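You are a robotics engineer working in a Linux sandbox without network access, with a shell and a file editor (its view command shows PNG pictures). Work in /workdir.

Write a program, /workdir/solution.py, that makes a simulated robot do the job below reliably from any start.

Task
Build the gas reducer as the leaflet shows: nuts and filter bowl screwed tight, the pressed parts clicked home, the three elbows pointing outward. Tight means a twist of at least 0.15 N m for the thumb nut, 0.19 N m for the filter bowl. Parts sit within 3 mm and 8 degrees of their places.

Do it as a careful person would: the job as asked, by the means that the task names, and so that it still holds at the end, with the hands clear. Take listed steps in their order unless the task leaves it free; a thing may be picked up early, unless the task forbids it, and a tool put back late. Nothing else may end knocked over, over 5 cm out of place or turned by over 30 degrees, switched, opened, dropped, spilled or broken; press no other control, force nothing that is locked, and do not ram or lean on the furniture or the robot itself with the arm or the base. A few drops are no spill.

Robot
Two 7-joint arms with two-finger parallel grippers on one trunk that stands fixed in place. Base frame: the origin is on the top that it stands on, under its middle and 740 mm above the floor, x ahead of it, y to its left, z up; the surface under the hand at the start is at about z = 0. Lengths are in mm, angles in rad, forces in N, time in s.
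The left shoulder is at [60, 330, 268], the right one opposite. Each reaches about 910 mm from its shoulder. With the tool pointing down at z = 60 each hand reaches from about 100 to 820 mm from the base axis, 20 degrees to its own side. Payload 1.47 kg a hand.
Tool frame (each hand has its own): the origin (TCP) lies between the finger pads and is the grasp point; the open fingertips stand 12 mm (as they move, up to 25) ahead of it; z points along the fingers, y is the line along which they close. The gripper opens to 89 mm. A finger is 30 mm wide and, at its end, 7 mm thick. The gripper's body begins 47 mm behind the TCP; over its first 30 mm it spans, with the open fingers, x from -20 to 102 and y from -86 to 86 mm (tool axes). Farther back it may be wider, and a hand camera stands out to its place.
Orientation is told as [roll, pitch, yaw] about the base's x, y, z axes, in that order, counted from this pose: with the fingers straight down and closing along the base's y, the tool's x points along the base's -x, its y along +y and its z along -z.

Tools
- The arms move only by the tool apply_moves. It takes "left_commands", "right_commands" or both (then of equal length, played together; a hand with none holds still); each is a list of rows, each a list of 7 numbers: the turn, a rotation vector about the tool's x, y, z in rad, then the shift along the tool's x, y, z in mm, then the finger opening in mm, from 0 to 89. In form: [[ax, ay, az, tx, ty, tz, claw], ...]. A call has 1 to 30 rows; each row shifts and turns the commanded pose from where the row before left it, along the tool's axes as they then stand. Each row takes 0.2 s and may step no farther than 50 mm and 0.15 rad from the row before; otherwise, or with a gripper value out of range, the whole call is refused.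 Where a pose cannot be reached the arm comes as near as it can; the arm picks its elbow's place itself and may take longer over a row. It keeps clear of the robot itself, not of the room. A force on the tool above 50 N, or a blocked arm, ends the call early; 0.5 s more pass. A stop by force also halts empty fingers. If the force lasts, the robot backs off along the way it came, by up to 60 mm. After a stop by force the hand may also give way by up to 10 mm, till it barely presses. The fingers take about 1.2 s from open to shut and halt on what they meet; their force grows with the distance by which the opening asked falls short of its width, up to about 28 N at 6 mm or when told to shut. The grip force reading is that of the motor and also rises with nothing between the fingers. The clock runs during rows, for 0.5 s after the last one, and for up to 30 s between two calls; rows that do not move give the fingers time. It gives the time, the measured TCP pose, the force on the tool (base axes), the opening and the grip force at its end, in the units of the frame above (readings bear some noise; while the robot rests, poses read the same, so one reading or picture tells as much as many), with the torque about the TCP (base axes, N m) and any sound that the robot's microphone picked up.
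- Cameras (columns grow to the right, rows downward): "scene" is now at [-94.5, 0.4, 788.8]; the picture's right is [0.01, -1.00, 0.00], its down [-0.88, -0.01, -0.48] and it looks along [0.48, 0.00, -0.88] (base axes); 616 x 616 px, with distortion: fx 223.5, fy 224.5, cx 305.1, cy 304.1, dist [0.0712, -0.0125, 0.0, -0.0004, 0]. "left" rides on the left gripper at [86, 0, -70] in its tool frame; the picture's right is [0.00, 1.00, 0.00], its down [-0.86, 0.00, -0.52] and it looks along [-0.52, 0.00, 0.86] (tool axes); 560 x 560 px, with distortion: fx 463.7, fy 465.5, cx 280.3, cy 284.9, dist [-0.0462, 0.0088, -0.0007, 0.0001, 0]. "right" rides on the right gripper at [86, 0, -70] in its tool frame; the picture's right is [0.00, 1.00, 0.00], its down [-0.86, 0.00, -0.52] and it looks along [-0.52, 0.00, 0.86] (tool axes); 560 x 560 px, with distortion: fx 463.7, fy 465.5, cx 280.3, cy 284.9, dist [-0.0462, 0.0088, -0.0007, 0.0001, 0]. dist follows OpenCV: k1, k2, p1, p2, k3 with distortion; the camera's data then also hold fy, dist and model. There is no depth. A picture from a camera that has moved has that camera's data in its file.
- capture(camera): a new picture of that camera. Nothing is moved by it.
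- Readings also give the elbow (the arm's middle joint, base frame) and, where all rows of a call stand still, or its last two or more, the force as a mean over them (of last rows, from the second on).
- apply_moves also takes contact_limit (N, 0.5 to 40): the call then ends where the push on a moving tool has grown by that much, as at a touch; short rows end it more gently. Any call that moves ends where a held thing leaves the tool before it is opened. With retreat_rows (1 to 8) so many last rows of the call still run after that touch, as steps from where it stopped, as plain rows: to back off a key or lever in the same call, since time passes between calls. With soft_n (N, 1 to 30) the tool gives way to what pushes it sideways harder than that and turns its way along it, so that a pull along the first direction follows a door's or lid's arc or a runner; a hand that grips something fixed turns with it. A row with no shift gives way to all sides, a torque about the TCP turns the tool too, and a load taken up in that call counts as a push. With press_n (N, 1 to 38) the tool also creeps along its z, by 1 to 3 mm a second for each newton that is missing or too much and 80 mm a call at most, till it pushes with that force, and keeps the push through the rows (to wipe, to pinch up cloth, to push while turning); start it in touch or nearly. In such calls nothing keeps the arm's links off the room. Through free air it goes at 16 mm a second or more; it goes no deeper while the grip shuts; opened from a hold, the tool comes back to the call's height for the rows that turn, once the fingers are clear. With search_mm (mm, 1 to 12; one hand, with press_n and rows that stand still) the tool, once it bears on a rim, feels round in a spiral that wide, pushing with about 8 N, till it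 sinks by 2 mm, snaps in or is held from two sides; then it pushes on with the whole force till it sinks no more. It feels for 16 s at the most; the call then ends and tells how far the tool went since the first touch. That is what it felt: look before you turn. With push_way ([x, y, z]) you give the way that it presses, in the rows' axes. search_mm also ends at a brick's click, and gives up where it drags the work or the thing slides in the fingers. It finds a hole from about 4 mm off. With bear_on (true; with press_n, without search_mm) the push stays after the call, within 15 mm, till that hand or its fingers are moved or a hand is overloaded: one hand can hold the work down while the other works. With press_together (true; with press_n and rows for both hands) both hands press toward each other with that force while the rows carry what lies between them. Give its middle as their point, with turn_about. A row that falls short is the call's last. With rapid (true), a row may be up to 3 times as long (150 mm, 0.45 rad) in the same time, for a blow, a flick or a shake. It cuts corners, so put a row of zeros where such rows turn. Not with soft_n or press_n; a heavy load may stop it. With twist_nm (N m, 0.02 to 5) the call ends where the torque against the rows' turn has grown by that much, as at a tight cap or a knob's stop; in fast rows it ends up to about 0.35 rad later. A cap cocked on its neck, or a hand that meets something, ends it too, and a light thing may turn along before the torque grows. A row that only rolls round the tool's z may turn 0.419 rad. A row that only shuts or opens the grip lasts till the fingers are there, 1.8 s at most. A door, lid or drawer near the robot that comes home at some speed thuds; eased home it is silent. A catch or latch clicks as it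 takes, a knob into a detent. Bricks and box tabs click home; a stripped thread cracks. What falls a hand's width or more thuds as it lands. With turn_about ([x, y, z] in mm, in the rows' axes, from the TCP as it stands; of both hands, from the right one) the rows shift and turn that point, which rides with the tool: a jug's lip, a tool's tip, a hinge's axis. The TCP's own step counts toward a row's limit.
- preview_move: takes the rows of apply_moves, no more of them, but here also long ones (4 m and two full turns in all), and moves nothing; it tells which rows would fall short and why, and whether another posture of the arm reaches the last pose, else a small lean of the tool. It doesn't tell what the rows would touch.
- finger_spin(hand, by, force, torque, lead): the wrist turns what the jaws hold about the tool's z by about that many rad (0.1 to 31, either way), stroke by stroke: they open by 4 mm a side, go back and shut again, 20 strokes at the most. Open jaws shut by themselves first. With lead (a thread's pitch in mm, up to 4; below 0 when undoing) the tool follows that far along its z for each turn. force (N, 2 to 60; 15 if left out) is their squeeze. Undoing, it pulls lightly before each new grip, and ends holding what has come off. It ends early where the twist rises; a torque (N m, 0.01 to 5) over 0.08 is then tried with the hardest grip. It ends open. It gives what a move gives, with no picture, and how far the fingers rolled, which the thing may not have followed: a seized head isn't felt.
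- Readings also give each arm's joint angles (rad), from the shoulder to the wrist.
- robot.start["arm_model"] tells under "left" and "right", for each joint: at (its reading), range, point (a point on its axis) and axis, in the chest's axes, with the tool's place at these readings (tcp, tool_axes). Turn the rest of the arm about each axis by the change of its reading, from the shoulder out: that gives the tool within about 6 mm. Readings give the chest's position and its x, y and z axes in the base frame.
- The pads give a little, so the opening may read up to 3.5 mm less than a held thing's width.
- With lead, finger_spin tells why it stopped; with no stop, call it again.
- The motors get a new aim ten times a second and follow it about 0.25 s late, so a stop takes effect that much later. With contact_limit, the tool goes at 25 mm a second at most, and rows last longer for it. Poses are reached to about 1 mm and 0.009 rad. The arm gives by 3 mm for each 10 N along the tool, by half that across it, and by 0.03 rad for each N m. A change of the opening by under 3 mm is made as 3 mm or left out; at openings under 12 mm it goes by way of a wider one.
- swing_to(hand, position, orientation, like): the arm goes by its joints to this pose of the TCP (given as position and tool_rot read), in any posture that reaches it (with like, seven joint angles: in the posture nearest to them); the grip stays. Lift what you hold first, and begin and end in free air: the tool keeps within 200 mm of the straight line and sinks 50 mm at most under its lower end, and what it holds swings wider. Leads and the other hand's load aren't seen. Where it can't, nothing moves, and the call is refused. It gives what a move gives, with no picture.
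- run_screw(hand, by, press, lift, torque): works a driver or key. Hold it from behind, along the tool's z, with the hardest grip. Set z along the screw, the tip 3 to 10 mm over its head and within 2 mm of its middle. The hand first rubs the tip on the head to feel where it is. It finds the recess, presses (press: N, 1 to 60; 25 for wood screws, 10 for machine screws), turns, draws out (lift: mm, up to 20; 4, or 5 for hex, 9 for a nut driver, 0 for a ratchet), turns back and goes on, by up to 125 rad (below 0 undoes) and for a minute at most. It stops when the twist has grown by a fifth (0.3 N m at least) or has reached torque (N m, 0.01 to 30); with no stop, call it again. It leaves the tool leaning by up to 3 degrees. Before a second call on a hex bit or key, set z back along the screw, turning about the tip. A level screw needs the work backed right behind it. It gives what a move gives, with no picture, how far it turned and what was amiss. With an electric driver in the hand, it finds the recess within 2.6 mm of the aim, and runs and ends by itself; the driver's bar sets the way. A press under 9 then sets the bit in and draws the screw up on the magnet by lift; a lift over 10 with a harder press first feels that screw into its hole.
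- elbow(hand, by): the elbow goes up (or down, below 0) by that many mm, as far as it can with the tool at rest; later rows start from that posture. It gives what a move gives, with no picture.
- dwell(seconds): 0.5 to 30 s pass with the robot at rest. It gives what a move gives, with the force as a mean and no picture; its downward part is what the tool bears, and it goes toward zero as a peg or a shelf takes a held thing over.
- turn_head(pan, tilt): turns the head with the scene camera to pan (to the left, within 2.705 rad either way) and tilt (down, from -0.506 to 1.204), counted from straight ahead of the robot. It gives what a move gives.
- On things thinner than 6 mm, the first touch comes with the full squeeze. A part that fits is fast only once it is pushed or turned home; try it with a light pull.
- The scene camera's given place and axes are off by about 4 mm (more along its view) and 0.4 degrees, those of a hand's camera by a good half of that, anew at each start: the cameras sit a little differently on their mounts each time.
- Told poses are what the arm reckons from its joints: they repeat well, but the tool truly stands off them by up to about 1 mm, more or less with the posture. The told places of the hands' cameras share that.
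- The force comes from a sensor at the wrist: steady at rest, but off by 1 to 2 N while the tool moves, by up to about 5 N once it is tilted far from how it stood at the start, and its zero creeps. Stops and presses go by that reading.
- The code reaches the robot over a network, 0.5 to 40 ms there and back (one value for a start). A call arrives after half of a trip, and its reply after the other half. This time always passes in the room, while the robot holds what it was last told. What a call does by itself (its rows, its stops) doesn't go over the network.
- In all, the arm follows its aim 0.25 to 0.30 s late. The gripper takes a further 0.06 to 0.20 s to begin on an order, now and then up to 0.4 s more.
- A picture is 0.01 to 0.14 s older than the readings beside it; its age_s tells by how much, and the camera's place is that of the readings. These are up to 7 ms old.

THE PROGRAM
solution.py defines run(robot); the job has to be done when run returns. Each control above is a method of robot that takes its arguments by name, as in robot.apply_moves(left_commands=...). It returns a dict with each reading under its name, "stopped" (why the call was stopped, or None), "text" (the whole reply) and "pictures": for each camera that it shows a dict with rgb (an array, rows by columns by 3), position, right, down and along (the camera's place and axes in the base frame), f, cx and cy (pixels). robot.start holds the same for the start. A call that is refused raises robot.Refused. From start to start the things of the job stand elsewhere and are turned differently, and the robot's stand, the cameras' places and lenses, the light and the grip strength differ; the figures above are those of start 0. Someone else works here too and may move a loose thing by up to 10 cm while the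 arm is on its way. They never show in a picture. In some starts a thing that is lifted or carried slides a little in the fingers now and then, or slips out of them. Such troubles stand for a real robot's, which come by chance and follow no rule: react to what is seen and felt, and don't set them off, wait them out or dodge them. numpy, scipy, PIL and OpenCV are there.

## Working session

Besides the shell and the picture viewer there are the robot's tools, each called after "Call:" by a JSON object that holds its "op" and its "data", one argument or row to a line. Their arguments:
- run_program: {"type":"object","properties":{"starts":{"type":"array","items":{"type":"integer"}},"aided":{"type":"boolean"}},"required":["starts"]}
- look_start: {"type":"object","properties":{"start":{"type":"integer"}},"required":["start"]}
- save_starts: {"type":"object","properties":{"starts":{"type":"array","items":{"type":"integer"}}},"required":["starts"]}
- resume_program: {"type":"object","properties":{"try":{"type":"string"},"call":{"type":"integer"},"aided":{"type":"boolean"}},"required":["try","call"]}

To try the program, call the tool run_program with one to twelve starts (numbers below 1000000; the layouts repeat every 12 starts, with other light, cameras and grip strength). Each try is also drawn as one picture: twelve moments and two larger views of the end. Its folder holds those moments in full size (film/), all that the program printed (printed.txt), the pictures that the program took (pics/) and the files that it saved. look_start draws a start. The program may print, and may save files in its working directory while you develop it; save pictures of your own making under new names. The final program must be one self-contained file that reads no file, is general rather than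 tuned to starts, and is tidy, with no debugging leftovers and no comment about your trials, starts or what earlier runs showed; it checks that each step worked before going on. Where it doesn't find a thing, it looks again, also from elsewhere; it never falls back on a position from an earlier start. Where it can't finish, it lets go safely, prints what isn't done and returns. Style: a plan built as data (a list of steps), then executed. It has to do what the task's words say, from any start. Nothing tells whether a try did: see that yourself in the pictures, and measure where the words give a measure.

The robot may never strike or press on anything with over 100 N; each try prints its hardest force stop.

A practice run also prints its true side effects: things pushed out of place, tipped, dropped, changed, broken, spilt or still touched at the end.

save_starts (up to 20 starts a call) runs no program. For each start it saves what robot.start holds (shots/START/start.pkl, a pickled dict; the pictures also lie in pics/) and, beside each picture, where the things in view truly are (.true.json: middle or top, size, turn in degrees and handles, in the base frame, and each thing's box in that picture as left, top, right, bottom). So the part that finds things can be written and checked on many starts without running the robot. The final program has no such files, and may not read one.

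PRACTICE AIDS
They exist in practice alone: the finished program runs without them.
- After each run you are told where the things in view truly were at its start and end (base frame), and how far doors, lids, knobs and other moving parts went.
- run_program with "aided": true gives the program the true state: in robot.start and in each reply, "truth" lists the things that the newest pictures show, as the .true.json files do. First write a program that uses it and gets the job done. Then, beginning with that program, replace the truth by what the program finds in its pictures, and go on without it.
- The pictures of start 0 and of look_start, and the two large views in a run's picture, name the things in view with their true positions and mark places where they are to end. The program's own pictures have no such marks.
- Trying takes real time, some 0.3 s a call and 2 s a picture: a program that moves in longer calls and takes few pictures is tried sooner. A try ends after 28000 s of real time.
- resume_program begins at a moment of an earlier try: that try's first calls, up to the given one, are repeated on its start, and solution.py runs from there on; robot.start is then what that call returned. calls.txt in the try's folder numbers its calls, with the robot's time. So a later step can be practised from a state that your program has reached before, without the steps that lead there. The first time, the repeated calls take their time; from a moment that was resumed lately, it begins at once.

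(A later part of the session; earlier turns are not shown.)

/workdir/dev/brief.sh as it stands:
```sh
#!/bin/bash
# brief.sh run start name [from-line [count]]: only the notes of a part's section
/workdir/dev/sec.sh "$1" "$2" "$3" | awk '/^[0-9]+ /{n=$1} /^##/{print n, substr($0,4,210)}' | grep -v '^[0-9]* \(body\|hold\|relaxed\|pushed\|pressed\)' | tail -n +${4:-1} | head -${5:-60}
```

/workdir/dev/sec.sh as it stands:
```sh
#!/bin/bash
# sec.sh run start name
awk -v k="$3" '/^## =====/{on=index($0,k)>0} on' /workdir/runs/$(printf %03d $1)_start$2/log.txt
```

Call:
{"op": "run_program", "data": {
  "starts": [84,85,86,87,88,89,90,91,92,93,94,95],
  "aided": true
}}

```text
start 84: the program ran to its end; ended at 2710 s after 1120 calls; force stops 0; side effects: none; picture: runs/037_start84/film.png
truly, at the start (base frame, mm): valve pin middle [209.0, 298.0, 7.0], turned 27.0 degrees; valve lever middle [279.0, 156.0, 4.0], turned 0.0 degrees; diaphragm middle [293.0, 343.0, 11.0], turned -23.0 degrees; main spring middle [122.0, 28.0, 15.0], turned 141.0 degrees; spring seat middle [405.0, 202.0, 7.0], turned 21.0 degrees; reducer cover middle [482.0, 302.0, 27.0], turned 124.0 degrees; filter element middle [466.0, -63.0, 13.0], turned -42.0 degrees; ring magnet middle [277.0, 230.0, 5.0], turned -80.0 degrees; thumb nut middle [482.0, -165.0, 7.0], turned -111.0 degrees; thumb nut middle [194.0, -399.0, 7.0], turned 75.0 degrees; thumb nut middle [147.0, -79.0, 7.0], turned -150.0 degrees; thumb nut middle [363.0, -329.0, 7.0], turned 129.0 degrees; adjuster cap middle [427.0, -161.0, 7.0], turned -120.0 degrees; filter bowl middle [202.0, 18.0, 19.0], turned 166.0 degrees; water elbow middle [475.0, -340.0, 9.0], turned 113.0 degrees; water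 elbow middle [378.0, -392.0, 9.0], turned 137.0 degrees
truly, at the end (base frame, mm): reducer cover middle [345.0, 0.0, 86.0], turned 90.0 degrees; thumb nut middle [384.0, 39.0, 73.0], turned -112.0 degrees; thumb nut middle [384.0, -39.0, 73.0], turned 29.0 degrees; thumb nut middle [306.0, -39.0, 73.0], turned -162.0 degrees; thumb nut middle [306.0, 39.0, 73.0], turned 88.0 degrees; adjuster cap middle [345.0, 0.0, 111.0], turned -90.0 degrees; filter bowl middle [345.0, 88.0, 57.0], turned 69.0 degrees; water elbow middle [367.0, -90.0, 49.0], turned -92.0 degrees; water elbow middle [323.0, -90.0, 49.0], turned -89.0 degrees; gas elbow middle [263.0, 0.0, 49.0], turned -92.0 degrees; temperature sensor middle [417.0, -17.0, 50.0], turned -124.0 degrees; inlet bung middle [417.0, 19.0, 44.0], turned 3.0 degrees
inlet bung: the inlet bung slipped out of the fingers
thumb nut: the thumb nut slipped out of the fingers
water elbow: the water elbow slipped out of the fingers
water elbow: the water elbow slipped out of the fingers
water elbow: the water elbow sits askew in the fingers
water elbow: the water elbow sits askew in the fingers
The gas reducer is built.
real 3289s, in calls 2928s, pictures 232

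start 85: the program ran to its end; ended at 2447 s after 970 calls; force stops 0; side effects: none; picture: runs/037_start85/film.png
truly, at the start (base frame, mm): valve pin middle [366.0, 371.0, 7.0], turned -64.0 degrees; valve lever middle [242.0, 648.0, 4.0], turned 41.0 degrees; diaphragm middle [392.0, 482.0, 11.0], turned 158.0 degrees; main spring middle [348.0, 571.0, 15.0], turned 10.0 degrees; spring seat middle [472.0, 268.0, 7.0], turned -164.0 degrees; reducer cover middle [257.0, 421.0, 27.0], turned -173.0 degrees; filter element middle [467.0, 200.0, 13.0], turned -158.0 degrees; ring magnet middle [469.0, 312.0, 5.0], turned -173.0 degrees; thumb nut middle [463.0, 42.0, 7.0], turned -22.0 degrees; thumb nut middle [478.0, -144.0, 7.0], turned -14.0 degrees; thumb nut middle [368.0, -21.0, 7.0], turned -154.0 degrees; adjuster cap middle [347.0, -214.0, 7.0], turned -1.0 degrees; filter bowl middle [446.0, 382.0, 19.0], turned 83.0 degrees; water elbow middle [153.0, 38.0, 9.0], turned 75.0 degrees; water elbow middle [359.0, -173.0, 9.0], turned -71.0 degrees; gas elbow middle [174.0, -197.0, 8.0], turned -6.0 degrees
truly, at the end (base frame, mm): reducer cover middle [345.0, 200.0, 86.0], turned 180.0 degrees; thumb nut middle [306.0, 239.0, 73.0], turned 159.0 degrees; thumb nut middle [384.0, 239.0, 73.0], turned -30.0 degrees; thumb nut middle [384.0, 161.0, 73.0], turned -19.0 degrees; thumb nut middle [306.0, 161.0, 73.0], turned -120.0 degrees; adjuster cap middle [345.0, 200.0, 111.0], turned 14.0 degrees; filter bowl middle [345.0, 288.0, 57.0], turned 37.0 degrees; water elbow middle [367.0, 110.0, 49.0], turned -89.0 degrees; water elbow middle [323.0, 110.0, 49.0], turned -90.0 degrees; gas elbow middle [263.0, 200.0, 49.0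], turned -90.0 degrees; temperature sensor middle [417.0, 183.0, 50.0], turned -136.0 degrees; inlet bung middle [417.0, 219.0, 44.0], turned 78.0 degrees
thumb nut: the thumb nut slipped out of the fingers
gas elbow: the gas elbow slipped out of the fingers
The gas reducer is built.
real 3164s, in calls 2878s, pictures 194

start 86: the program ran to its end; ended at 2227 s after 852 calls; force stops 0; side effects: none; picture: runs/037_start86/film.png
truly, at the start (base frame, mm): valve pin middle [371.0, 149.0, 7.0], turned -117.0 degrees; valve lever middle [233.0, 196.0, 4.0], turned 89.0 degrees; diaphragm middle [113.0, 215.0, 11.0], turned 148.0 degrees; main spring middle [262.0, 451.0, 15.0], turned -22.0 degrees; spring seat middle [402.0, 219.0, 7.0], turned 108.0 degrees; reducer cover middle [286.0, 334.0, 27.0], turned -92.0 degrees; filter element middle [210.0, 132.0, 13.0], turned -57.0 degrees; ring magnet middle [197.0, 32.0, 5.0], turned 129.0 degrees; thumb nut middle [127.0, 45.0, 7.0], turned 8.0 degrees; thumb nut middle [188.0, -105.0, 7.0], turned -28.0 degrees; thumb nut middle [469.0, -87.0, 7.0], turned 152.0 degrees; thumb nut middle [106.0, -61.0, 7.0], turned 163.0 degrees; adjuster cap middle [460.0, 181.0, 7.0], turned 158.0 degrees; filter bowl middle [520.0, 277.0, 19.0], turned 161.0 degrees; water elbow middle [486.0, -331.0, 9.0], turned -69.0 degrees; water elbow middle [437.0, -148.0, 9.0], turned -151.0 degrees
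truly, at the end (base frame, mm): reducer cover middle [345.0, 0.0, 86.0], turned -89.0 degrees; thumb nut middle [306.0, 39.0, 73.0], turned -8.0 degrees; thumb nut middle [306.0, -39.0, 73.0], turned -39.0 degrees; thumb nut middle [384.0, 39.0, 73.0], turned 133.0 degrees; thumb nut middle [384.0, -39.0, 73.0], turned 29.0 degrees; adjuster cap middle [345.0, 0.0, 111.0], turned 158.0 degrees; filter bowl middle [345.0, 88.0, 57.0], turned -11.0 degrees; water elbow middle [323.0, -90.0, 49.0], turned -88.0 degrees; water elbow middle [367.0, -90.0, 49.0], turned -90.0 degrees; gas elbow middle [263.0, 0.0, 49.0], turned -90.0 degrees; temperature sensor middle [417.0, -17.0, 50.0], turned -141.0 degrees; inlet bung middle [417.0, 19.0, 44.0], turned -76.0 degrees
inlet bung: the inlet bung stands askew
thumb nut: the thumb nut slipped out of the fingers
The gas reducer is built.
real 2935s, in calls 2695s, pictures 163

start 87: the program ran to its end; ended at 2000 s after 753 calls; force stops 0; side effects: none; picture: runs/037_start87/film.png
truly, at the start (base frame, mm): valve pin middle [387.0, 286.0, 7.0], turned -27.0 degrees; valve lever middle [175.0, 300.0, 4.0], turned 175.0 degrees; main spring middle [466.0, 154.0, 15.0], turned 151.0 degrees; spring seat middle [337.0, 313.0, 7.0], turned -76.0 degrees; reducer cover middle [358.0, 522.0, 27.0], turned -62.0 degrees; filter element middle [368.0, 387.0, 13.0], turned 39.0 degrees; ring magnet middle [435.0, 313.0, 5.0], turned -144.0 degrees; thumb nut middle [363.0, -229.0, 7.0], turned -166.0 degrees; thumb nut middle [368.0, -79.0, 7.0], turned 166.0 degrees; thumb nut middle [347.0, -312.0, 7.0], turned 166.0 degrees; thumb nut middle [372.0, -130.0, 7.0], turned -100.0 degrees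; adjuster cap middle [477.0, 51.0, 7.0], turned 84.0 degrees; filter bowl middle [472.0, 421.0, 19.0], turned 179.0 degrees; water elbow middle [147.0, -139.0, 9.0], turned -121.0 degrees; water elbow middle [439.0, -77.0, 9.0], turned -119.0 degrees; gas elbow middle [160.0, 91.0, 8.0], turned 50.0 degrees
truly, at the end (base frame, mm): reducer cover middle [346.0, 100.0, 86.0], turned -90.0 degrees; thumb nut middle [306.0, 139.0, 73.0], turned 174.0 degrees; thumb nut middle [384.0, 139.0, 73.0], turned 167.0 degrees; thumb nut middle [384.0, 61.0, 73.0], turned 137.0 degrees; thumb nut middle [306.0, 61.0, 73.0], turned -121.0 degrees; adjuster cap middle [346.0, 100.0, 111.0], turned 84.0 degrees; filter bowl middle [345.0, 188.0, 57.0], turned 92.0 degrees; water elbow middle [323.0, 10.0, 49.0], turned -88.0 degrees; water elbow middle [367.0, 10.0, 49.0], turned -89.0 degrees; gas elbow middle [263.0, 100.0, 49.0], turned -89.0 degrees; temperature sensor middle [417.0, 83.0, 50.0], turned -146.0 degrees; inlet bung middle [417.0, 119.0, 44.0], turned 56.0 degrees
The gas reducer is built.
real 2674s, in calls 2466s, pictures 148

start 88: the program ran to its end; ended at 2755 s after 1090 calls; force stops 0; side effects: none; picture: runs/037_start88/film.png
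truly, at the start (base frame, mm): valve pin middle [431.0, 526.0, 7.0], turned 172.0 degrees; valve lever middle [262.0, 381.0, 4.0], turned 83.0 degrees; diaphragm middle [254.0, 494.0, 11.0], turned 110.0 degrees; main spring middle [195.0, 83.0, 15.0], turned 133.0 degrees; spring seat middle [164.0, 558.0, 7.0], turned 165.0 degrees; reducer cover middle [341.0, 652.0, 27.0], turned 143.0 degrees; ring magnet middle [437.0, 438.0, 5.0], turned -14.0 degrees; thumb nut middle [373.0, -151.0, 7.0], turned 161.0 degrees; thumb nut middle [191.0, -210.0, 7.0], turned 102.0 degrees; thumb nut middle [370.0, 32.0, 7.0], turned -48.0 degrees; thumb nut middle [457.0, 120.0, 7.0], turned 31.0 degrees; adjuster cap middle [442.0, -44.0, 7.0], turned -32.0 degrees; filter bowl middle [370.0, 413.0, 19.0], turned -35.0 degrees; water elbow middle [180.0, -27.0, 9.0], turned 83.0 degrees; water elbow middle [229.0, 168.0, 9.0], turned -84.0 degrees; gas elbow middle [165.0, 216.0, 8.0], turned 9.0 degrees
truly, at the end (base frame, mm): reducer cover middle [345.0, 201.0, 86.0], turned 180.0 degrees; thumb nut middle [306.0, 239.0, 73.0], turned -130.0 degrees; thumb nut middle [384.0, 161.0, 73.0], turned 85.0 degrees; thumb nut middle [306.0, 161.0, 73.0], turned -87.0 degrees; thumb nut middle [384.0, 239.0, 73.0], turned 110.0 degrees; adjuster cap middle [345.0, 201.0, 111.0], turned -32.0 degrees; filter bowl middle [345.0, 288.0, 57.0], turned 1.0 degrees; water elbow middle [323.0, 110.0, 49.0], turned -89.0 degrees; water elbow middle [367.0, 110.0, 49.0], turned -90.0 degrees; gas elbow middle [263.0, 200.0, 49.0], turned -89.0 degrees; temperature sensor middle [417.0, 183.0, 50.0], turned -145.0 degrees; inlet bung middle [417.0, 219.0, 44.0], turned 49.0 degrees
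thumb nut: the thumb nut slipped out of the fingers
gas elbow: the gas elbow sits askew in the fingers
gas elbow: the gas elbow slipped out of the fingers
The gas reducer is built.
real 3405s, in calls 3061s, pictures 222

start 89: the program ran to its end; ended at 3166 s after 1438 calls; force stops 0; side effects: none; picture: runs/037_start89/film.png
truly, at the start (base frame, mm): valve pin middle [381.0, 525.0, 7.0], turned -158.0 degrees; valve lever middle [145.0, 152.0, 4.0], turned 97.0 degrees; diaphragm middle [225.0, 335.0, 11.0], turned -92.0 degrees; main spring middle [227.0, 487.0, 15.0], turned -41.0 degrees; reducer cover middle [356.0, 420.0, 27.0], turned 167.0 degrees; filter element middle [413.0, 290.0, 13.0], turned -147.0 degrees; ring magnet middle [294.0, 280.0, 5.0], turned -150.0 degrees; thumb nut middle [513.0, -201.0, 7.0], turned 16.0 degrees; thumb nut middle [185.0, 72.0, 7.0], turned -101.0 degrees; thumb nut middle [435.0, -71.0, 7.0], turned -61.0 degrees; thumb nut middle [357.0, -295.0, 7.0], turned 59.0 degrees; adjuster cap middle [145.0, -164.0, 7.0], turned -155.0 degrees; filter bowl middle [475.0, 425.0, 19.0], turned -13.0 degrees; water elbow middle [136.0, -42.0, 9.0], turned -56.0 degrees; water elbow middle [439.0, -185.0, 9.0], turned 108.0 degrees; gas elbow middle [367.0, -199.0, 8.0], turned 159.0 degrees
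truly, at the end (base frame, mm): reducer cover middle [345.0, 101.0, 87.0], turned 90.0 degrees; filter element middle [413.0, 290.0, 13.0], turned -147.0 degrees; ring magnet middle [294.0, 280.0, 5.0], turned -150.0 degrees; thumb nut middle [513.0, -201.0, 7.0], turned 16.0 degrees; thumb nut middle [384.0, 139.0, 73.0], turned -6.0 degrees; thumb nut middle [306.0, 61.0, 76.0], turned 6.0 degrees; thumb nut middle [357.0, -295.0, 7.0], turned 59.0 degrees; adjuster cap middle [145.0, -164.0, 7.0], turned -155.0 degrees; filter bowl middle [475.0, 425.0, 19.0], turned -13.0 degrees; water elbow middle [138.0, -41.0, 9.0], turned -53.0 degrees; water elbow middle [439.0, -185.0, 9.0], turned 108.0 degrees; gas elbow middle [367.0, -199.0, 8.0], turned 159.0 degrees; temperature sensor middle [417.0, 83.0, 50.0], turned -164.0 degrees; inlet bung middle [417.0, 119.0, 44.0], turned -70.0 degrees
valve lever: the valve lever slipped out of the fingers
spring seat: the spring seat slipped out of the fingers
spring seat: the spring seat is no longer where it was
spring seat: the spring seat is no longer where it was
spring seat: the spring seat is no longer where it was
spring seat: the spring seat is no longer where it was
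thumb nut: the thumb nut did not come tight on its seat
thumb nut: the thumb nut did not come tight on its seat
thumb nut: the thumb nut did not come tight on its seat
thumb nut: the thumb nut did not come tight on its seat
thumb nut: the thumb nut did not come tight on its seat
thumb nut: the thumb nut did not come tight on its seat
Not done: thumb nut, thumb nut, thumb nut, adjuster cap, filter element, ring magnet, filter bowl, gas elbow, water elbow, water elbow
real 3684s, in calls 2991s, pictures 348

start 90: the program ran to its end; ended at 2217 s after 859 calls; force stops 0; side effects: none; picture: runs/037_start90/film.png
truly, at the start (base frame, mm): valve lever middle [97.0, 220.0, 4.0], turned -69.0 degrees; diaphragm middle [142.0, 127.0, 11.0], turned 129.0 degrees; main spring middle [386.0, -187.0, 15.0], turned 12.0 degrees; spring seat middle [33.0, 189.0, 7.0], turned -140.0 degrees; reducer cover middle [328.0, 413.0, 27.0], turned -25.0 degrees; filter element middle [357.0, 218.0, 13.0], turned 23.0 degrees; ring magnet middle [522.0, 264.0, 5.0], turned -71.0 degrees; thumb nut middle [428.0, -229.0, 7.0], turned -84.0 degrees; thumb nut middle [521.0, -306.0, 7.0], turned 123.0 degrees; thumb nut middle [418.0, -286.0, 7.0], turned -175.0 degrees; thumb nut middle [134.0, -1.0, 7.0], turned -20.0 degrees; adjuster cap middle [519.0, -362.0, 7.0], turned -65.0 degrees; filter bowl middle [475.0, 117.0, 19.0], turned 113.0 degrees; water elbow middle [385.0, -364.0, 9.0], turned 23.0 degrees; water elbow middle [351.0, -292.0, 9.0], turned -139.0 degrees; temperature sensor middle [125.0, -89.0, 8.0], turned 155.0 degrees
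truly, at the end (base frame, mm): reducer cover middle [346.0, 0.0, 86.0], turned -90.0 degrees; thumb nut middle [306.0, -39.0, 73.0], turned -111.0 degrees; thumb nut middle [384.0, -39.0, 73.0], turned 112.0 degrees; thumb nut middle [306.0, 39.0, 73.0], turned 172.0 degrees; thumb nut middle [384.0, 39.0, 73.0], turned -30.0 degrees; adjuster cap middle [346.0, 0.0, 111.0], turned -65.0 degrees; filter bowl middle [345.0, 88.0, 57.0], turned 131.0 degrees; water elbow middle [323.0, -90.0, 49.0], turned -92.0 degrees; water elbow middle [367.0, -90.0, 49.0], turned -89.0 degrees; gas elbow middle [263.0, 0.0, 49.0], turned -92.0 degrees; temperature sensor middle [417.0, -17.0, 50.0], turned -121.0 degrees; inlet bung middle [417.0, 19.0, 44.0], turned -41.0 degrees
temperature sensor: the temperature sensor is no longer where it was
The gas reducer is built.
real 2932s, in calls 2684s, pictures 167

start 91: the program ran to its end; ended at 1986 s after 745 calls; force stops 0; side effects: none; picture: runs/037_start91/film.png
truly, at the start (base frame, mm): valve pin middle [376.0, 339.0, 7.0], turned 37.0 degrees; valve lever middle [355.0, 282.0, 4.0], turned 11.0 degrees; diaphragm middle [293.0, 415.0, 11.0], turned 30.0 degrees; main spring middle [424.0, 549.0, 15.0], turned 50.0 degrees; spring seat middle [427.0, 310.0, 7.0], turned 3.0 degrees; reducer cover middle [545.0, 422.0, 27.0], turned -178.0 degrees; filter element middle [200.0, 89.0, 13.0], turned 81.0 degrees; ring magnet middle [152.0, 301.0, 5.0], turned -90.0 degrees; thumb nut middle [401.0, -268.0, 7.0], turned -23.0 degrees; thumb nut middle [481.0, 32.0, 7.0], turned 161.0 degrees; thumb nut middle [387.0, -109.0, 7.0], turned -127.0 degrees; thumb nut middle [372.0, -372.0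, 7.0], turned -156.0 degrees; adjuster cap middle [260.0, -280.0, 7.0], turned -161.0 degrees; filter bowl middle [218.0, 234.0, 19.0], turned 52.0 degrees; water elbow middle [426.0, -165.0, 9.0], turned 50.0 degrees; water elbow middle [521.0, -208.0, 9.0], turned 51.0 degrees
truly, at the end (base frame, mm): reducer cover middle [345.0, 100.0, 86.0], turned 180.0 degrees; thumb nut middle [306.0, 139.0, 73.0], turned -36.0 degrees; thumb nut middle [384.0, 139.0, 73.0], turned 141.0 degrees; thumb nut middle [306.0, 61.0, 73.0], turned -138.0 degrees; thumb nut middle [384.0, 61.0, 73.0], turned 166.0 degrees; adjuster cap middle [345.0, 100.0, 111.0], turned -165.0 degrees; filter bowl middle [345.0, 188.0, 57.0], turned 20.0 degrees; water elbow middle [367.0, 10.0, 49.0], turned -89.0 degrees; water elbow middle [324.0, 10.0, 49.0], turned -85.0 degrees; gas elbow middle [263.0, 100.0, 49.0], turned -92.0 degrees; temperature sensor middle [417.0, 83.0, 50.0], turned -148.0 degrees; inlet bung middle [417.0, 119.0, 44.0], turned 33.0 degrees
main spring: the main spring is no longer where it was
The gas reducer is built.
real 2665s, in calls 2461s, pictures 145

start 92: the program ran to its end; ended at 2161 s after 812 calls; force stops 0; side effects: none; picture: runs/037_start92/film.png
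truly, at the start (base frame, mm): valve pin middle [480.0, 212.0, 7.0], turned 0.0 degrees; valve lever middle [177.0, 362.0, 4.0], turned -131.0 degrees; spring seat middle [358.0, 420.0, 7.0], turned 88.0 degrees; reducer cover middle [418.0, 520.0, 27.0], turned -80.0 degrees; filter element middle [463.0, 291.0, 13.0], turned -76.0 degrees; ring magnet middle [399.0, 367.0, 5.0], turned -12.0 degrees; thumb nut middle [63.0, 164.0, 7.0], turned -51.0 degrees; thumb nut middle [361.0, -123.0, 7.0], turned -69.0 degrees; thumb nut middle [375.0, -78.0, 7.0], turned -91.0 degrees; thumb nut middle [360.0, 11.0, 7.0], turned 91.0 degrees; adjuster cap middle [408.0, -155.0, 7.0], turned 20.0 degrees; filter bowl middle [556.0, 485.0, 19.0], turned -88.0 degrees; water elbow middle [141.0, -77.0, 9.0], turned 87.0 degrees; water elbow middle [182.0, 198.0, 9.0], turned 174.0 degrees; gas elbow middle [482.0, -228.0, 8.0], turned -92.0 degrees; temperature sensor middle [125.0, 154.0, 8.0], turned 11.0 degrees
truly, at the end (base frame, mm): reducer cover middle [345.0, 200.0, 86.0], turned -90.0 degrees; thumb nut middle [306.0, 161.0, 73.0], turned -63.0 degrees; thumb nut middle [306.0, 239.0, 73.0], turned -61.0 degrees; thumb nut middle [384.0, 161.0, 73.0], turned -111.0 degrees; thumb nut middle [384.0, 239.0, 73.0], turned 83.0 degrees; adjuster cap middle [345.0, 200.0, 111.0], turned 20.0 degrees; filter bowl middle [345.0, 288.0, 57.0], turned -10.0 degrees; water elbow middle [323.0, 110.0, 49.0], turned -89.0 degrees; water elbow middle [367.0, 110.0, 49.0], turned -90.0 degrees; gas elbow middle [263.0, 200.0, 49.0], turned -91.0 degrees; temperature sensor middle [417.0, 183.0, 50.0], turned -151.0 degrees; inlet bung middle [417.0, 219.0, 45.0], turned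 -72.0 degrees
thumb nut: the thumb nut is no longer where it was
The gas reducer is built.
real 2795s, in calls 2580s, pictures 157

start 93: the program ran to its end; ended at 2129 s after 819 calls; force stops 0; side effects: none; picture: runs/037_start93/film.png
truly, at the start (base frame, mm): valve pin middle [344.0, 345.0, 7.0], turned 179.0 degrees; valve lever middle [387.0, 261.0, 4.0], turned -89.0 degrees; main spring middle [147.0, 108.0, 15.0], turned 16.0 degrees; spring seat middle [191.0, 257.0, 7.0], turned 176.0 degrees; reducer cover middle [450.0, 483.0, 27.0], turned 87.0 degrees; filter element middle [269.0, 301.0, 13.0], turned -74.0 degrees; ring magnet middle [211.0, 157.0, 5.0], turned 125.0 degrees; thumb nut middle [475.0, 98.0, 7.0], turned 177.0 degrees; thumb nut middle [511.0, -314.0, 7.0], turned -95.0 degrees; thumb nut middle [360.0, -109.0, 7.0], turned -96.0 degrees; thumb nut middle [28.0, -134.0, 7.0], turned 58.0 degrees; adjuster cap middle [149.0, 6.0, 7.0], turned 122.0 degrees; filter bowl middle [471.0, -2.0, 19.0], turned 146.0 degrees; water elbow middle [453.0, -87.0, 9.0], turned 10.0 degrees; water elbow middle [327.0, -24.0, 12.0], turned 80.0 degrees; gas elbow middle [193.0, -317.0, 8.0], turned 25.0 degrees
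truly, at the end (base frame, mm): reducer cover middle [346.0, 100.0, 86.0], turned 90.0 degrees; thumb nut middle [384.0, 139.0, 73.0], turned 112.0 degrees; thumb nut middle [306.0, 139.0, 73.0], turned -112.0 degrees; thumb nut middle [306.0, 61.0, 73.0], turned -114.0 degrees; thumb nut middle [384.0, 61.0, 73.0], turned 36.0 degrees; adjuster cap middle [346.0, 100.0, 111.0], turned 121.0 degrees; filter bowl middle [345.0, 188.0, 57.0], turned 11.0 degrees; water elbow middle [323.0, 10.0, 49.0], turned -90.0 degrees; water elbow middle [367.0, 10.0, 49.0], turned -88.0 degrees; gas elbow middle [263.0, 100.0, 49.0], turned -89.0 degrees; temperature sensor middle [417.0, 83.0, 50.0], turned -157.0 degrees; inlet bung middle [417.0, 119.0, 44.0], turned -165.0 degrees
The gas reducer is built.
real 2794s, in calls 2527s, pictures 162

start 94: the program ran to its end; ended at 2192 s after 877 calls; force stops 9, the hardest at 111 N; side effects: none; picture: runs/037_start94/film.png
truly, at the start (base frame, mm): valve pin middle [294.0, 261.0, 7.0], turned -162.0 degrees; valve lever middle [236.0, 369.0, 4.0], turned -12.0 degrees; diaphragm middle [137.0, -4.0, 11.0], turned 91.0 degrees; main spring middle [467.0, -47.0, 15.0], turned 76.0 degrees; spring seat middle [397.0, 267.0, 7.0], turned 27.0 degrees; reducer cover middle [149.0, 137.0, 27.0], turned -139.0 degrees; filter element middle [369.0, 130.0, 13.0], turned 31.0 degrees; ring magnet middle [349.0, 244.0, 5.0], turned -78.0 degrees; thumb nut middle [197.0, -120.0, 7.0], turned 34.0 degrees; thumb nut middle [442.0, -248.0, 7.0], turned 167.0 degrees; thumb nut middle [420.0, -313.0, 7.0], turned -122.0 degrees; thumb nut middle [146.0, -194.0, 7.0], turned -107.0 degrees; adjuster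 cap middle [234.0, -465.0, 7.0], turned 46.0 degrees; filter bowl middle [533.0, 179.0, 19.0], turned 126.0 degrees; water elbow middle [206.0, -400.0, 9.0], turned -173.0 degrees; water elbow middle [356.0, -537.0, 9.0], turned -90.0 degrees
truly, at the end (base frame, mm): reducer cover middle [345.0, -50.0, 86.0], turned -90.0 degrees; thumb nut middle [384.0, -11.0, 73.0], turned 21.0 degrees; thumb nut middle [306.0, -11.0, 73.0], turned 158.0 degrees; thumb nut middle [384.0, -89.0, 73.0], turned -137.0 degrees; thumb nut middle [306.0, -89.0, 73.0], turned -103.0 degrees; adjuster cap middle [345.0, -50.0, 111.0], turned 77.0 degrees; filter bowl middle [345.0, 38.0, 57.0], turned -10.0 degrees; water elbow middle [367.0, -140.0, 49.0], turned -88.0 degrees; water elbow middle [323.0, -140.0, 49.0], turned -89.0 degrees; gas elbow middle [263.0, -50.0, 49.0], turned -90.0 degrees; temperature sensor middle [417.0, -67.0, 50.0], turned -75.0 degrees; inlet bung middle [417.0, -31.0, 44.0], turned 64.0 degrees
diaphragm: the diaphragm is no longer where it was
water elbow: the water elbow slipped out of the fingers
The gas reducer is built.
real 2873s, in calls 2631s, pictures 172

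start 95: the program ran to its end; ended at 1961 s after 758 calls; force stops 0; side effects: none; picture: runs/037_start95/film.png
truly, at the start (base frame, mm): valve pin middle [499.0, 345.0, 7.0], turned 5.0 degrees; valve lever middle [263.0, 364.0, 4.0], turned -142.0 degrees; diaphragm middle [133.0, 195.0, 11.0], turned -33.0 degrees; main spring middle [395.0, 504.0, 15.0], turned -141.0 degrees; spring seat middle [489.0, 172.0, 7.0], turned -6.0 degrees; reducer cover middle [374.0, 364.0, 27.0], turned -93.0 degrees; filter element middle [239.0, 25.0, 13.0], turned 7.0 degrees; thumb nut middle [417.0, -344.0, 7.0], turned 42.0 degrees; thumb nut middle [453.0, 117.0, 7.0], turned 104.0 degrees; thumb nut middle [106.0, -123.0, 7.0], turned 74.0 degrees; thumb nut middle [169.0, -84.0, 7.0], turned -8.0 degrees; adjuster cap middle [155.0, 55.0, 7.0], turned -20.0 degrees; filter bowl middle [333.0, 271.0, 19.0], turned 14.0 degrees; water elbow middle [200.0, -364.0, 9.0], turned -130.0 degrees; water elbow middle [401.0, -154.0, 9.0], turned 120.0 degrees; gas elbow middle [81.0, -53.0, 8.0], turned 64.0 degrees
truly, at the end (base frame, mm): reducer cover middle [345.0, 101.0, 86.0], turned -90.0 degrees; thumb nut middle [384.0, 61.0, 73.0], turned 24.0 degrees; thumb nut middle [384.0, 139.0, 73.0], turned 98.0 degrees; thumb nut middle [306.0, 139.0, 73.0], turned 50.0 degrees; thumb nut middle [306.0, 61.0, 73.0], turned -18.0 degrees; adjuster cap middle [345.0, 101.0, 111.0], turned -35.0 degrees; filter bowl middle [345.0, 188.0, 57.0], turned 30.0 degrees; water elbow middle [323.0, 10.0, 49.0], turned -90.0 degrees; water elbow middle [367.0, 10.0, 49.0], turned -92.0 degrees; gas elbow middle [263.0, 100.0, 49.0], turned -90.0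 degrees; temperature sensor middle [417.0, 83.0, 50.0], turned -163.0 degrees; inlet bung middle [417.0, 119.0, 44.0], turned -71.0 degrees
The gas reducer is built.
real 2621s, in calls 2418s, pictures 149
```

```bash
cd /workdir; n=$(grep -n "stops so far" runs/037_start94/log.txt | head -1 | cut -d: -f1); sed -n "$((n-22)),$((n+12))p" runs/037_start94/log.txt | cut -c1-420 | grep -v "^## body"
```

```text
677 tNone capture {'camera':'right'} -> #134 
## there [-0.82  0.23  0.  ] 0.83 0.86
678 t1853.3 apply_moves {'right':(1,[0.01,0.0,-0.01,-9.39,-1.13,4.42],53.3)} -> [392.8,-238.8,77.9] [0.004,1.078,-1.4] [0.1,-0.1,-0.2] [0.07,0.02,0.01] 52.8 0.0 q[-0.0,0.3,-0.3,2.4,1.0,1.4,-2.8] 
679 t1856.5 apply_moves {'right':(5,[0.0,0.0,0.0,-45.52,0.0,24.33],53.3),'contact_limit':6} -> [392.7,-238.7,25.9] [0.004,1.078,-1.401] [0.2,-0.2,0.0] [0.04,0.02,0.02] 52.8 0.0 q[-0.0,0.5,-0.2,2.4,1.1,1.3,-2.9] 
680 tNone capture {'camera':'right'} -> #135 
## flip 0.77 0.38
## there [ 0.58 -0.1   0.  ] 0.73 0.87
## between [ 390.72 -220.92    7.14] up [-0.15  0.99  0.  ] off [-0.38 -0.4  -0.22]
681 t1859.2 apply_moves {'right':(3,[0.0,0.0,0.0,0.0,0.0,0.0],31.299999999999997)} -> [392.6,-238.8,26.0] [0.002,1.078,-1.401] [-0.1,-0.5,0.4] [0.05,0.04,0.02] 39.6 21.0 q[-0.0,0.5,-0.2,2.4,1.1,1.3,-2.9] 
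## width 0.3
682 t1860.6 apply_moves {'right':(4,[-0.0,0.0,0.0,57.59,0.59,-30.4],31.299999999999997)} -> [393.4,-238.2,90.8] [-0.007,1.086,-1.412] [0.0,-0.2,-0.5] [0.01,0.0,-0.01] 39.6 21.4 q[-0.0,0.3,-0.3,2.4,1.0,1.4,-2.7] 
683 tNone preview_move {'right':(17,[-0.23,-0.02,3.29,50.07,-58.25,183.49],31.299999999999997)} ->  every row is in reach
684 t1867.3 apply_moves {'right':(30,[-0.23,-0.02,3.3,1.26,-55.03,95.66],31.299999999999997)} -> [264.4,-69.1,168.4] [0.003,-0.492,1.579] [-0.1,0.2,-0.5] [-0.02,0.0,-0.01] 39.6 21.7 q[0.1,-0.7,0.6,2.8,1.1,0.9,1.5] 
685 t1868.9 apply_moves {'right':(5,[0.0,0.0,0.0,23.51,0.0,44.13],31.299999999999997)} -> [263.9,-68.9,118.8] [0.0,-0.491,1.578] [0.2,-0.3,-0.5] [0.04,0.05,0.01] 39.6 21.2 q[0.1,-0.6,0.7,2.9,1.2,0.7,1.4] 
686 tNone capture {'camera':'right'} -> #136 
## hold [ 0.78  0.24 -0.22] [ 0.03 -0.01 -0.04] 0.65
## hold [ 0.74  0.42 -0.37] [ 0.26 -1.4  -3.76] 0.7
687 t1869.8 apply_moves {'right':(1,[0.01,0.0,0.01,1.74,2.12,2.29],31.299999999999997)} -> [262.1,-68.7,115.9] [-0.002,-0.49,1.569] [0.1,-0.1,-0.7] [0.03,0.03,0.0] 39.6 20.4 q[0.1,-0.6,0.7,2.9,1.2,0.7,1.4] 
688 t1871.2 apply_moves {'right':(4,[0.0,0.0,0.0,5.17,0.01,9.71],31.299999999999997)} -> [261.8,-68.5,104.9] [-0.002,-0.49,1.569] [-0.1,-0.2,-0.9] [0.06,0.01,-0.01] 39.6 21.5 q[0.1,-0.5,0.7,2.9,1.3,0.7,1.4] 
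689 t1877.7 apply_moves {'right':(30,[-0.0,0.0,0.0,17.52,0.05,31.25],31.299999999999997),'contact_limit':3} -> [261.9,-70.1,73.6] [-0.002,-0.492,1.569] [0.5,0.9,-0.2] [0.1,0.05,0.03] 39.6 21.7 q[0.1,-0.3,0.8,2.9,1.4,0.5,1.2] stopped in row 30 (right hand): the force on the tool changed by as much as was asked; the commanded pose now lies on the row's line, as far along as the tool got
## touch True [ 0.13 -0.62  5.86]
690 t1880.6 apply_moves {'right':(4,[0.0,0.0,0.0,0.0,0.0,0.0],31.299999999999997),'press_n':6,'search_mm':4,'push_way':[0.4723896114604721,0.001762778510406099,0.8813880800170533]} -> [261.4,-70.0,69.5] [-0.017,-0.485,1.567] [-0.1,1.1,-0.2] [-0.11,-0.43,-0.23] 39.6 26.5 q[0.1,-0.3,0.8,2.9,1.5,0.5,1.2] the right tool went since the first touch: [-1.0, -0.6, -2.8] | stops so far: 1, the hardest at 110 N | stopped in ro
## search [ 0.25 -0.86  1.77] ): the force on the tool passed its limit at 110 N (the readin
691 t1881.2 apply_moves {'right':(4,[0.0,0.0,0.0,0.0,0.0,0.0],31.299999999999997),'press_n':6,'search_mm':4,'push_way':[0.4662083594486727,0.015038749743974983,0.8845471166570582]} -> [261.9,-69.1,68.3] [-0.01,-0.487,1.558] [2.0,7.7,-4.9] [0.43,0.31,0.18] 39.6 27.2 q[0.1,-0.3,0.8,2.9,1.5,0.5,1.2] stops so far: 2, the hardest at 110 N | stopped in row 1 (right hand): the force on the tool passed its limit at 107 N (th
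## search [0.64 0.05 0.54] ): the force on the tool passed its limit at 107 N (the readin
692 t1881.8 apply_moves {'right':(4,[0.0,0.0,0.0,-0.73,-0.38,2.02],31.299999999999997)} -> [261.4,-69.1,69.2] [-0.021,-0.485,1.571] [-0.7,0.9,1.6] [-0.31,-0.12,-0.1] 39.6 26.4 q[0.1,-0.3,0.8,2.9,1.5,0.5,1.2] stops so far: 3, the hardest at 111 N | stopped in row 1 (right hand): the force on the tool passed its limit at 111 N (the readings are from after the stop); the commanded pose is now the measured one
693 t1882.3 apply_moves {'right':(4,[0.0,0.0,0.0,-0.61,0.11,-0.7],31.299999999999997)} -> [261.9,-69.0,67.7] [-0.007,-0.487,1.559] [0.9,5.4,-3.9] [0.14,0.23,0.12] 39.6 26.8 q[0.1,-0.3,0.8,2.9,1.5,0.5,1.2] stops so far: 4, the hardest at 111 N | stopped in row 1 (right hand): the force on the tool passed its limit at 99 N (the readings are from after the stop); the commanded pose is now the measured one
694 t1883.0 apply_moves {'right':(4,[0.0,0.0,0.0,-0.49,-0.18,1.48],31.299999999999997)} -> [261.8,-68.9,67.5] [-0.009,-0.487,1.564] [0.1,0.7,0.6] [0.04,0.02,0.01] 39.6 26.5 q[0.1,-0.3,0.8,2.9,1.5,0.5,1.2] stops so far: 5, the hardest at 111 N | stopped in row 1 (right hand): the force on the tool passed its limit at 98 N (the readings are from after the stop); the commanded pose is now the measured one
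695 t1883.5 apply_moves {'right':(4,[0.0,0.0,0.0,-0.41,-0.04,-0.39],31.299999999999997)} -> [262.0,-69.0,67.5] [-0.009,-0.485,1.562] [-0.3,2.3,-0.6] [0.13,0.04,0.04] 39.6 26.7 q[0.1,-0.3,0.8,2.9,1.5,0.5,1.2] stops so far: 6, the hardest at 111 N | stopped in row 1 (right hand): the force on the tool passed its limit at 92 N (the readings are from after the stop); the commanded pose is now the measured one
696 t1884.1 apply_moves {'right':(4,[0.0,0.0,0.0,-0.49,0.05,0.14],31.299999999999997)} -> [261.5,-68.9,69.1] [-0.018,-0.485,1.565] [-1.7,-0.2,2.2] [-0.17,-0.16,-0.08] 39.6 26.8 q[0.1,-0.3,0.8,2.9,1.5,0.5,1.2] stops so far: 7, the hardest at 111 N | stopped in row 1 (right hand): the force on the tool passed its limit at 82 N (the readings are from after the stop); the commanded pose is now the measured one
697 t1884.7 apply_moves {'right':(4,[0.0,0.0,0.0,-0.52,0.3,-0.99],31.299999999999997)} -> [261.7,-68.9,67.5] [-0.007,-0.485,1.56] [-7.7,-3.3,10.3] [-0.01,-0.37,-0.27] 39.6 25.9 q[0.1,-0.3,0.8,2.9,1.5,0.5,1.2] stops so far: 8, the hardest at 111 N | stopped in row 1 (right hand): the force on the tool passed its limit at 91 N (the readings are from after the stop); the commanded pose is now the measured one
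## relaxed [ 0.28  0.22 -0.32] [-7.6 -3.1 11.2]
698 t1885.6 apply_moves {'right':(3,[0.0,0.0,0.0,0.0,0.0,0.0],42.800000000000004)} -> [261.6,-69.2,67.9] [-0.016,-0.48,1.559] [-0.1,-0.9,1.9] [0.03,-0.01,-0.02] 39.6 3.1 q[0.1,-0.3,0.8,2.9,1.5,0.5,1.2] stops so far: 9, the hardest at 111 N | stopped in row 1 (right hand): the force on the tool passed its limit at 74 N (the readings are from after the stop); the commanded pose is now the measured one
699 t1888.3 apply_moves {'right':(9,[0.0,0.0,0.0,-24.01,-0.74,-46.12],62.800000000000004)} -> [262.1,-68.9,119.4] [-0.007,-0.482,1.561] [0.0,-0.1,0.0] [0.04,0.01,-0.01] 62.4 0.0 q[0.2,-0.6,0.7,2.9,1.2,0.7,1.4] stops so far: 9, the hardest at 111 N
```

```bash
cd /workdir && dev/brief.sh 37 89 "spring seat" 1 90 | grep -v " seen" | cut -c1-150; dev/brief.sh 37 89 cover | cut -c1-150; dev/brief.sh 37 89 "thumb nut" 1 42 | grep -v " seen\| there" | cut -c1-150
```

```text
 ===== spring seat
294 move left yaw -1.83 tilt -0.45 open 38.9 to [345. 101.  83.] yaw -2.61 tries 1 price 6.2 effort 0.1 sprawl 0.03 0.01
296 there [-0.59  0.18  0.  ] 0.76 0.9
299 there [0.   0.55 0.  ] 0.71 0.61
299 between [138.97 497.57   6.58] up [-0. -0.  1.] off [-0.05 -0.53  0.07]
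300 width 0.1
303 spring seat: the spring seat slipped out of the fingers
303 ===== spring seat
328 fallen [ 360. -292.   12.] [ 358.23 -296.74    6.19] [-0.03 -0.02  1.  ] 0.42 0.222 0.36
344 fallen [ 516. -196.   12.] [ 515.58 -203.5     9.74] [-0.91 -0.04  0.41] 0.44 0.173 0.46
344 fallen [ 508. -208.    8.] [ 512.11 -203.28   10.06] [-0.89  0.05  0.45] 0.39 0.177 0.46
362 fallen [188.  76.  12.] [183.82  74.81   9.43] [-0.89 -0.04  0.45] 0.38 0.178 0.52
381 fallen [432. -68.   8.] [437.73 -71.66   9.53] [-0.92 -0.    0.4 ] 0.39 0.172 0.47
419 fallen [416. 288.   8.] [414.85 290.94  13.82] [-0.79 -0.04 -0.61] 0.36 0.197 0.38
529 fallen [196.  76.  12.] [188.92  72.38   8.66] [-0.83 -0.01  0.56] 0.52 0.14 0.57
529 settled 0.52 0.5
533 move right yaw -1.28 tilt -0.45 open 38.9 to [345. 101.  83.] yaw -1.27 tries 1 price 6.9 effort 0.0 sprawl 0.41 0.42
535 there [-2.33 -0.48  0.  ] 0.26 0.31
535 spring seat: the spring seat is no longer where it was
535 ===== spring seat
559 fallen [196.  72.  12.] [188.03  75.21  10.02] [-0.96  0.02  0.3 ] 0.58 0.142 0.56
575 fallen [416. 292.   8.] [413.91 289.2   10.36] [-0.77 -0.07  0.63] 0.41 0.195 0.41
575 fallen [404. 284.  12.] [407.81 290.5   10.83] [-0.87  0.06  0.49] 0.4 0.18 0.38
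596 fallen [188.  76.  12.] [187.17  74.12   9.38] [-0.91  0.03  0.41] 0.44 0.173 0.52
614 fallen [ 360. -296.    8.] [ 359.4  -292.94    9.8 ] [-0.92 -0.02  0.39] 0.38 0.175 0.52
636 fallen [440. -72.   8.] [437.23 -70.95   7.63] [ 0.13 -0.13 -0.98] 0.4 0.218 0.33
651 fallen [ 516. -204.    8.] [ 516.67 -200.21    6.62] [-0.03 -0.17  0.99] 0.4 0.22 0.33
669 no move 0
669 no move 0
669 no move 0
672 there [ 0.43 -3.59  0.  ] 0.6 0.8
672 nudge left 80 False [351.85 487.25  25.23] -0.52 [ 0.  0. -1.] [24.   41.57  0.  ]
694 fallen [408. 292.  12.] [413.84 290.6   11.63] [-0.74  0.1   0.66] 0.37 0.198 0.43
694 fallen [416. 280.  12.] [419.25 286.97  10.75] [-0.96 -0.04  0.27] 0.38 0.157 0.35
694 fallen [424. 292.  12.] [419.28 288.17  10.87] [-0.95  0.06  0.3 ] 0.39 0.165 0.34
715 fallen [436. -68.   8.] [437.53 -70.21   6.54] [ 0.02 -0.16  0.99] 0.42 0.221 0.36
734 fallen [184.  76.   8.] [187.47  74.77   8.54] [ 0.02 -0.2  -0.98] 0.38 0.219 0.35
751 fallen [ 516. -204.    8.] [ 515.78 -202.47    6.79] [-0.03 -0.07  1.  ] 0.43 0.22 0.37
 ===== cover
1275 seen cover[357. 419.]1 filter bowl[475. 427.]-0?
1277 move left yaw -2.62 tilt 0.0 open 51.4 to [346. 101.  60.] yaw -3.92 tries 1 price 2.3 effort 0.0 sprawl 0.25 0.26
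1279 there [-0.68 -0.24  0.  ] 0.64 0.96
1282 there [ 0.32 -0.    0.  ] 0.52 0.88
1282 between [357.07 419.33  26.89] up [-0.  0.  1.] off [-0.52  0.06  0.44]
1283 width 0.0
1291 touch True [ 0.08 -0.33  1.88]
1292 search [-1.16 -0.06  1.8 ] : it sank and bears again, or is held from two sides; the comm
1295 measure 1 [-0.67 -0.74  2.03] [-0.28 -0.24] yaw 0.0 0.67 3894
 ===== thumb nut
1300 move left yaw 1.31 tilt 0.0 open 34.1 to [384. 139.  72.] yaw 1.31 tries 1 price 2.2 effort 0.1 sprawl 0.43 0.08
1305 between [185.29  72.66   6.09] up [0. 0. 1.] off [-0.12 -0.11 -0.3 ]
1306 width -0.2
1313 touch True [-0.13  0.01 -0.18]
1314 search [-0.46 -0.01 -0.18] 
1321 measure 1 [-0.36 -0.12  6.29] [-0.18 -0.21] yaw -0.5 0.77 476
1328 spun [-1.   -0.3   3.17] 17.279 None
1330 spun [-0.3  -0.3   0.77] 17.279 None
1332 spun [-0.7  -0.3   0.17] 1.623 the twist at the wrist rose to the torque asked for
1334 spun [-0.4  -0.2  -0.23] 0.384 the twist at the wrist rose to the torque asked for
1336 measure 1 [-0.02 -0.08  0.67] [-0.1  -0.14] yaw -0.5 0.76 489
1336 ===== thumb nut
1341 move left yaw -3.4 tilt 0.0 open 34.1 to [307.  61.  72.] yaw -3.4 tries 1 price 2.1 effort 0.0 sprawl 0.01 0.0
1346 between [435.18 -70.53   6.14] up [ 0. -0.  1.] off [-0.13  0.59  0.21]
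1347 width -0.2
1354 touch True [ 0.23 -0.14  0.47]
1355 search [ 0.47 -0.19 -0.23] 
1362 measure 1 [-0.12 -0.06  6.02] [ 0.13 -0.03] yaw -0.1 0.88 482
1369 spun [-0.26 -0.4   2.23] 16.685 the twist at the wrist rose to the torque asked for
1371 spun [-0.16 -0.5   2.73] 0.017 the twist at the wrist rose to the torque asked for
1373 measure 1 [-0.11 -0.04  3.25] [ 0.03 -0.1 ] yaw -0.1 0.84 480
1373 thumb nut: the thumb nut did not come tight on its seat
1373 ===== thumb nut
1380 spun [0.37 0.76 3.3 ] 0.768 the twist at the wrist rose to the torque asked for
1382 spun [0.57 0.36 3.  ] 0.017 the twist at the wrist rose to the torque asked for
1384 measure 1 [0.01 0.06 2.86] [-0.12  0.  ] yaw -0.1 0.8 480
1384 thumb nut: the thumb nut did not come tight on its seat
1384 ===== thumb nut
1393 spun [0.39 0.22 3.04] 0.017 the twist at the wrist rose to the torque asked for
1395 spun [0.29 0.12 2.84] 0.175 the twist at the wrist rose to the torque asked for
1397 measure 1 [ 0.19 -0.06  3.8 ] [0.11 0.02] yaw -0.1 0.85 499
1397 thumb nut: the thumb nut did not come tight on its seat
1397 ===== thumb nut
1406 spun [-0.74 -0.03  3.75] 0.384 the twist at the wrist rose to the torque asked for
1408 spun [-0.64  0.07  3.45] 0.611 the twist at the wrist rose to the torque asked for
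```

```bash
cd /workdir; ls; ls dev dev/src; wc -l dev/src/*; ls runs | tail -20
```

```text
__pycache__
dev
pics
runs
shots
solution.py
start0
dev:
base0.py
brief.sh
build.sh
cal0.pkl
cal0z.pkl
ctx.py
dry.py
dryrests.py
drytight.py
e1.py
e10.py
e11.py
e12.py
e13.py
e14.py
e15.py
e16.py
e2.py
e3.py
e4.py
e5.py
e6.py
e7.py
e8.py
e9.py
faults.py
fitbody.py
fitparts.py
flips.py
harness.py
holds.py
holdset.py
hunts.py
idset.py
measures.py
mkstate.py
mont.py
pickset.py
presses.py
remeasure.py
sec.sh
slips.py
src
src_run23
src_run30b
src_run34
src_run37
studies.py
sub.py
testscan.py
tools.py

dev/src:
00_head.py
10_geometry.py
15_shapes.py
20_view.py
30_models.py
35_scan.py
40_motion.py
45_plan.py
50_bench.py
60_job.py
70_build.py
    14 dev/src/00_head.py
    98 dev/src/10_geometry.py
   170 dev/src/15_shapes.py
   245 dev/src/20_view.py
   160 dev/src/30_models.py
   327 dev/src/35_scan.py
   344 dev/src/40_motion.py
    54 dev/src/45_plan.py
   287 dev/src/50_bench.py
   453 dev/src/60_job.py
   306 dev/src/70_build.py
  2458 total
034_start79
034_start80
034_start81
035_start75
036_start33
036_start45
036_start81
036_start9
037_start84
037_start85
037_start86
037_start87
037_start88
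037_start89
037_start90
037_start91
037_start92
037_start93
037_start94
037_start95
```

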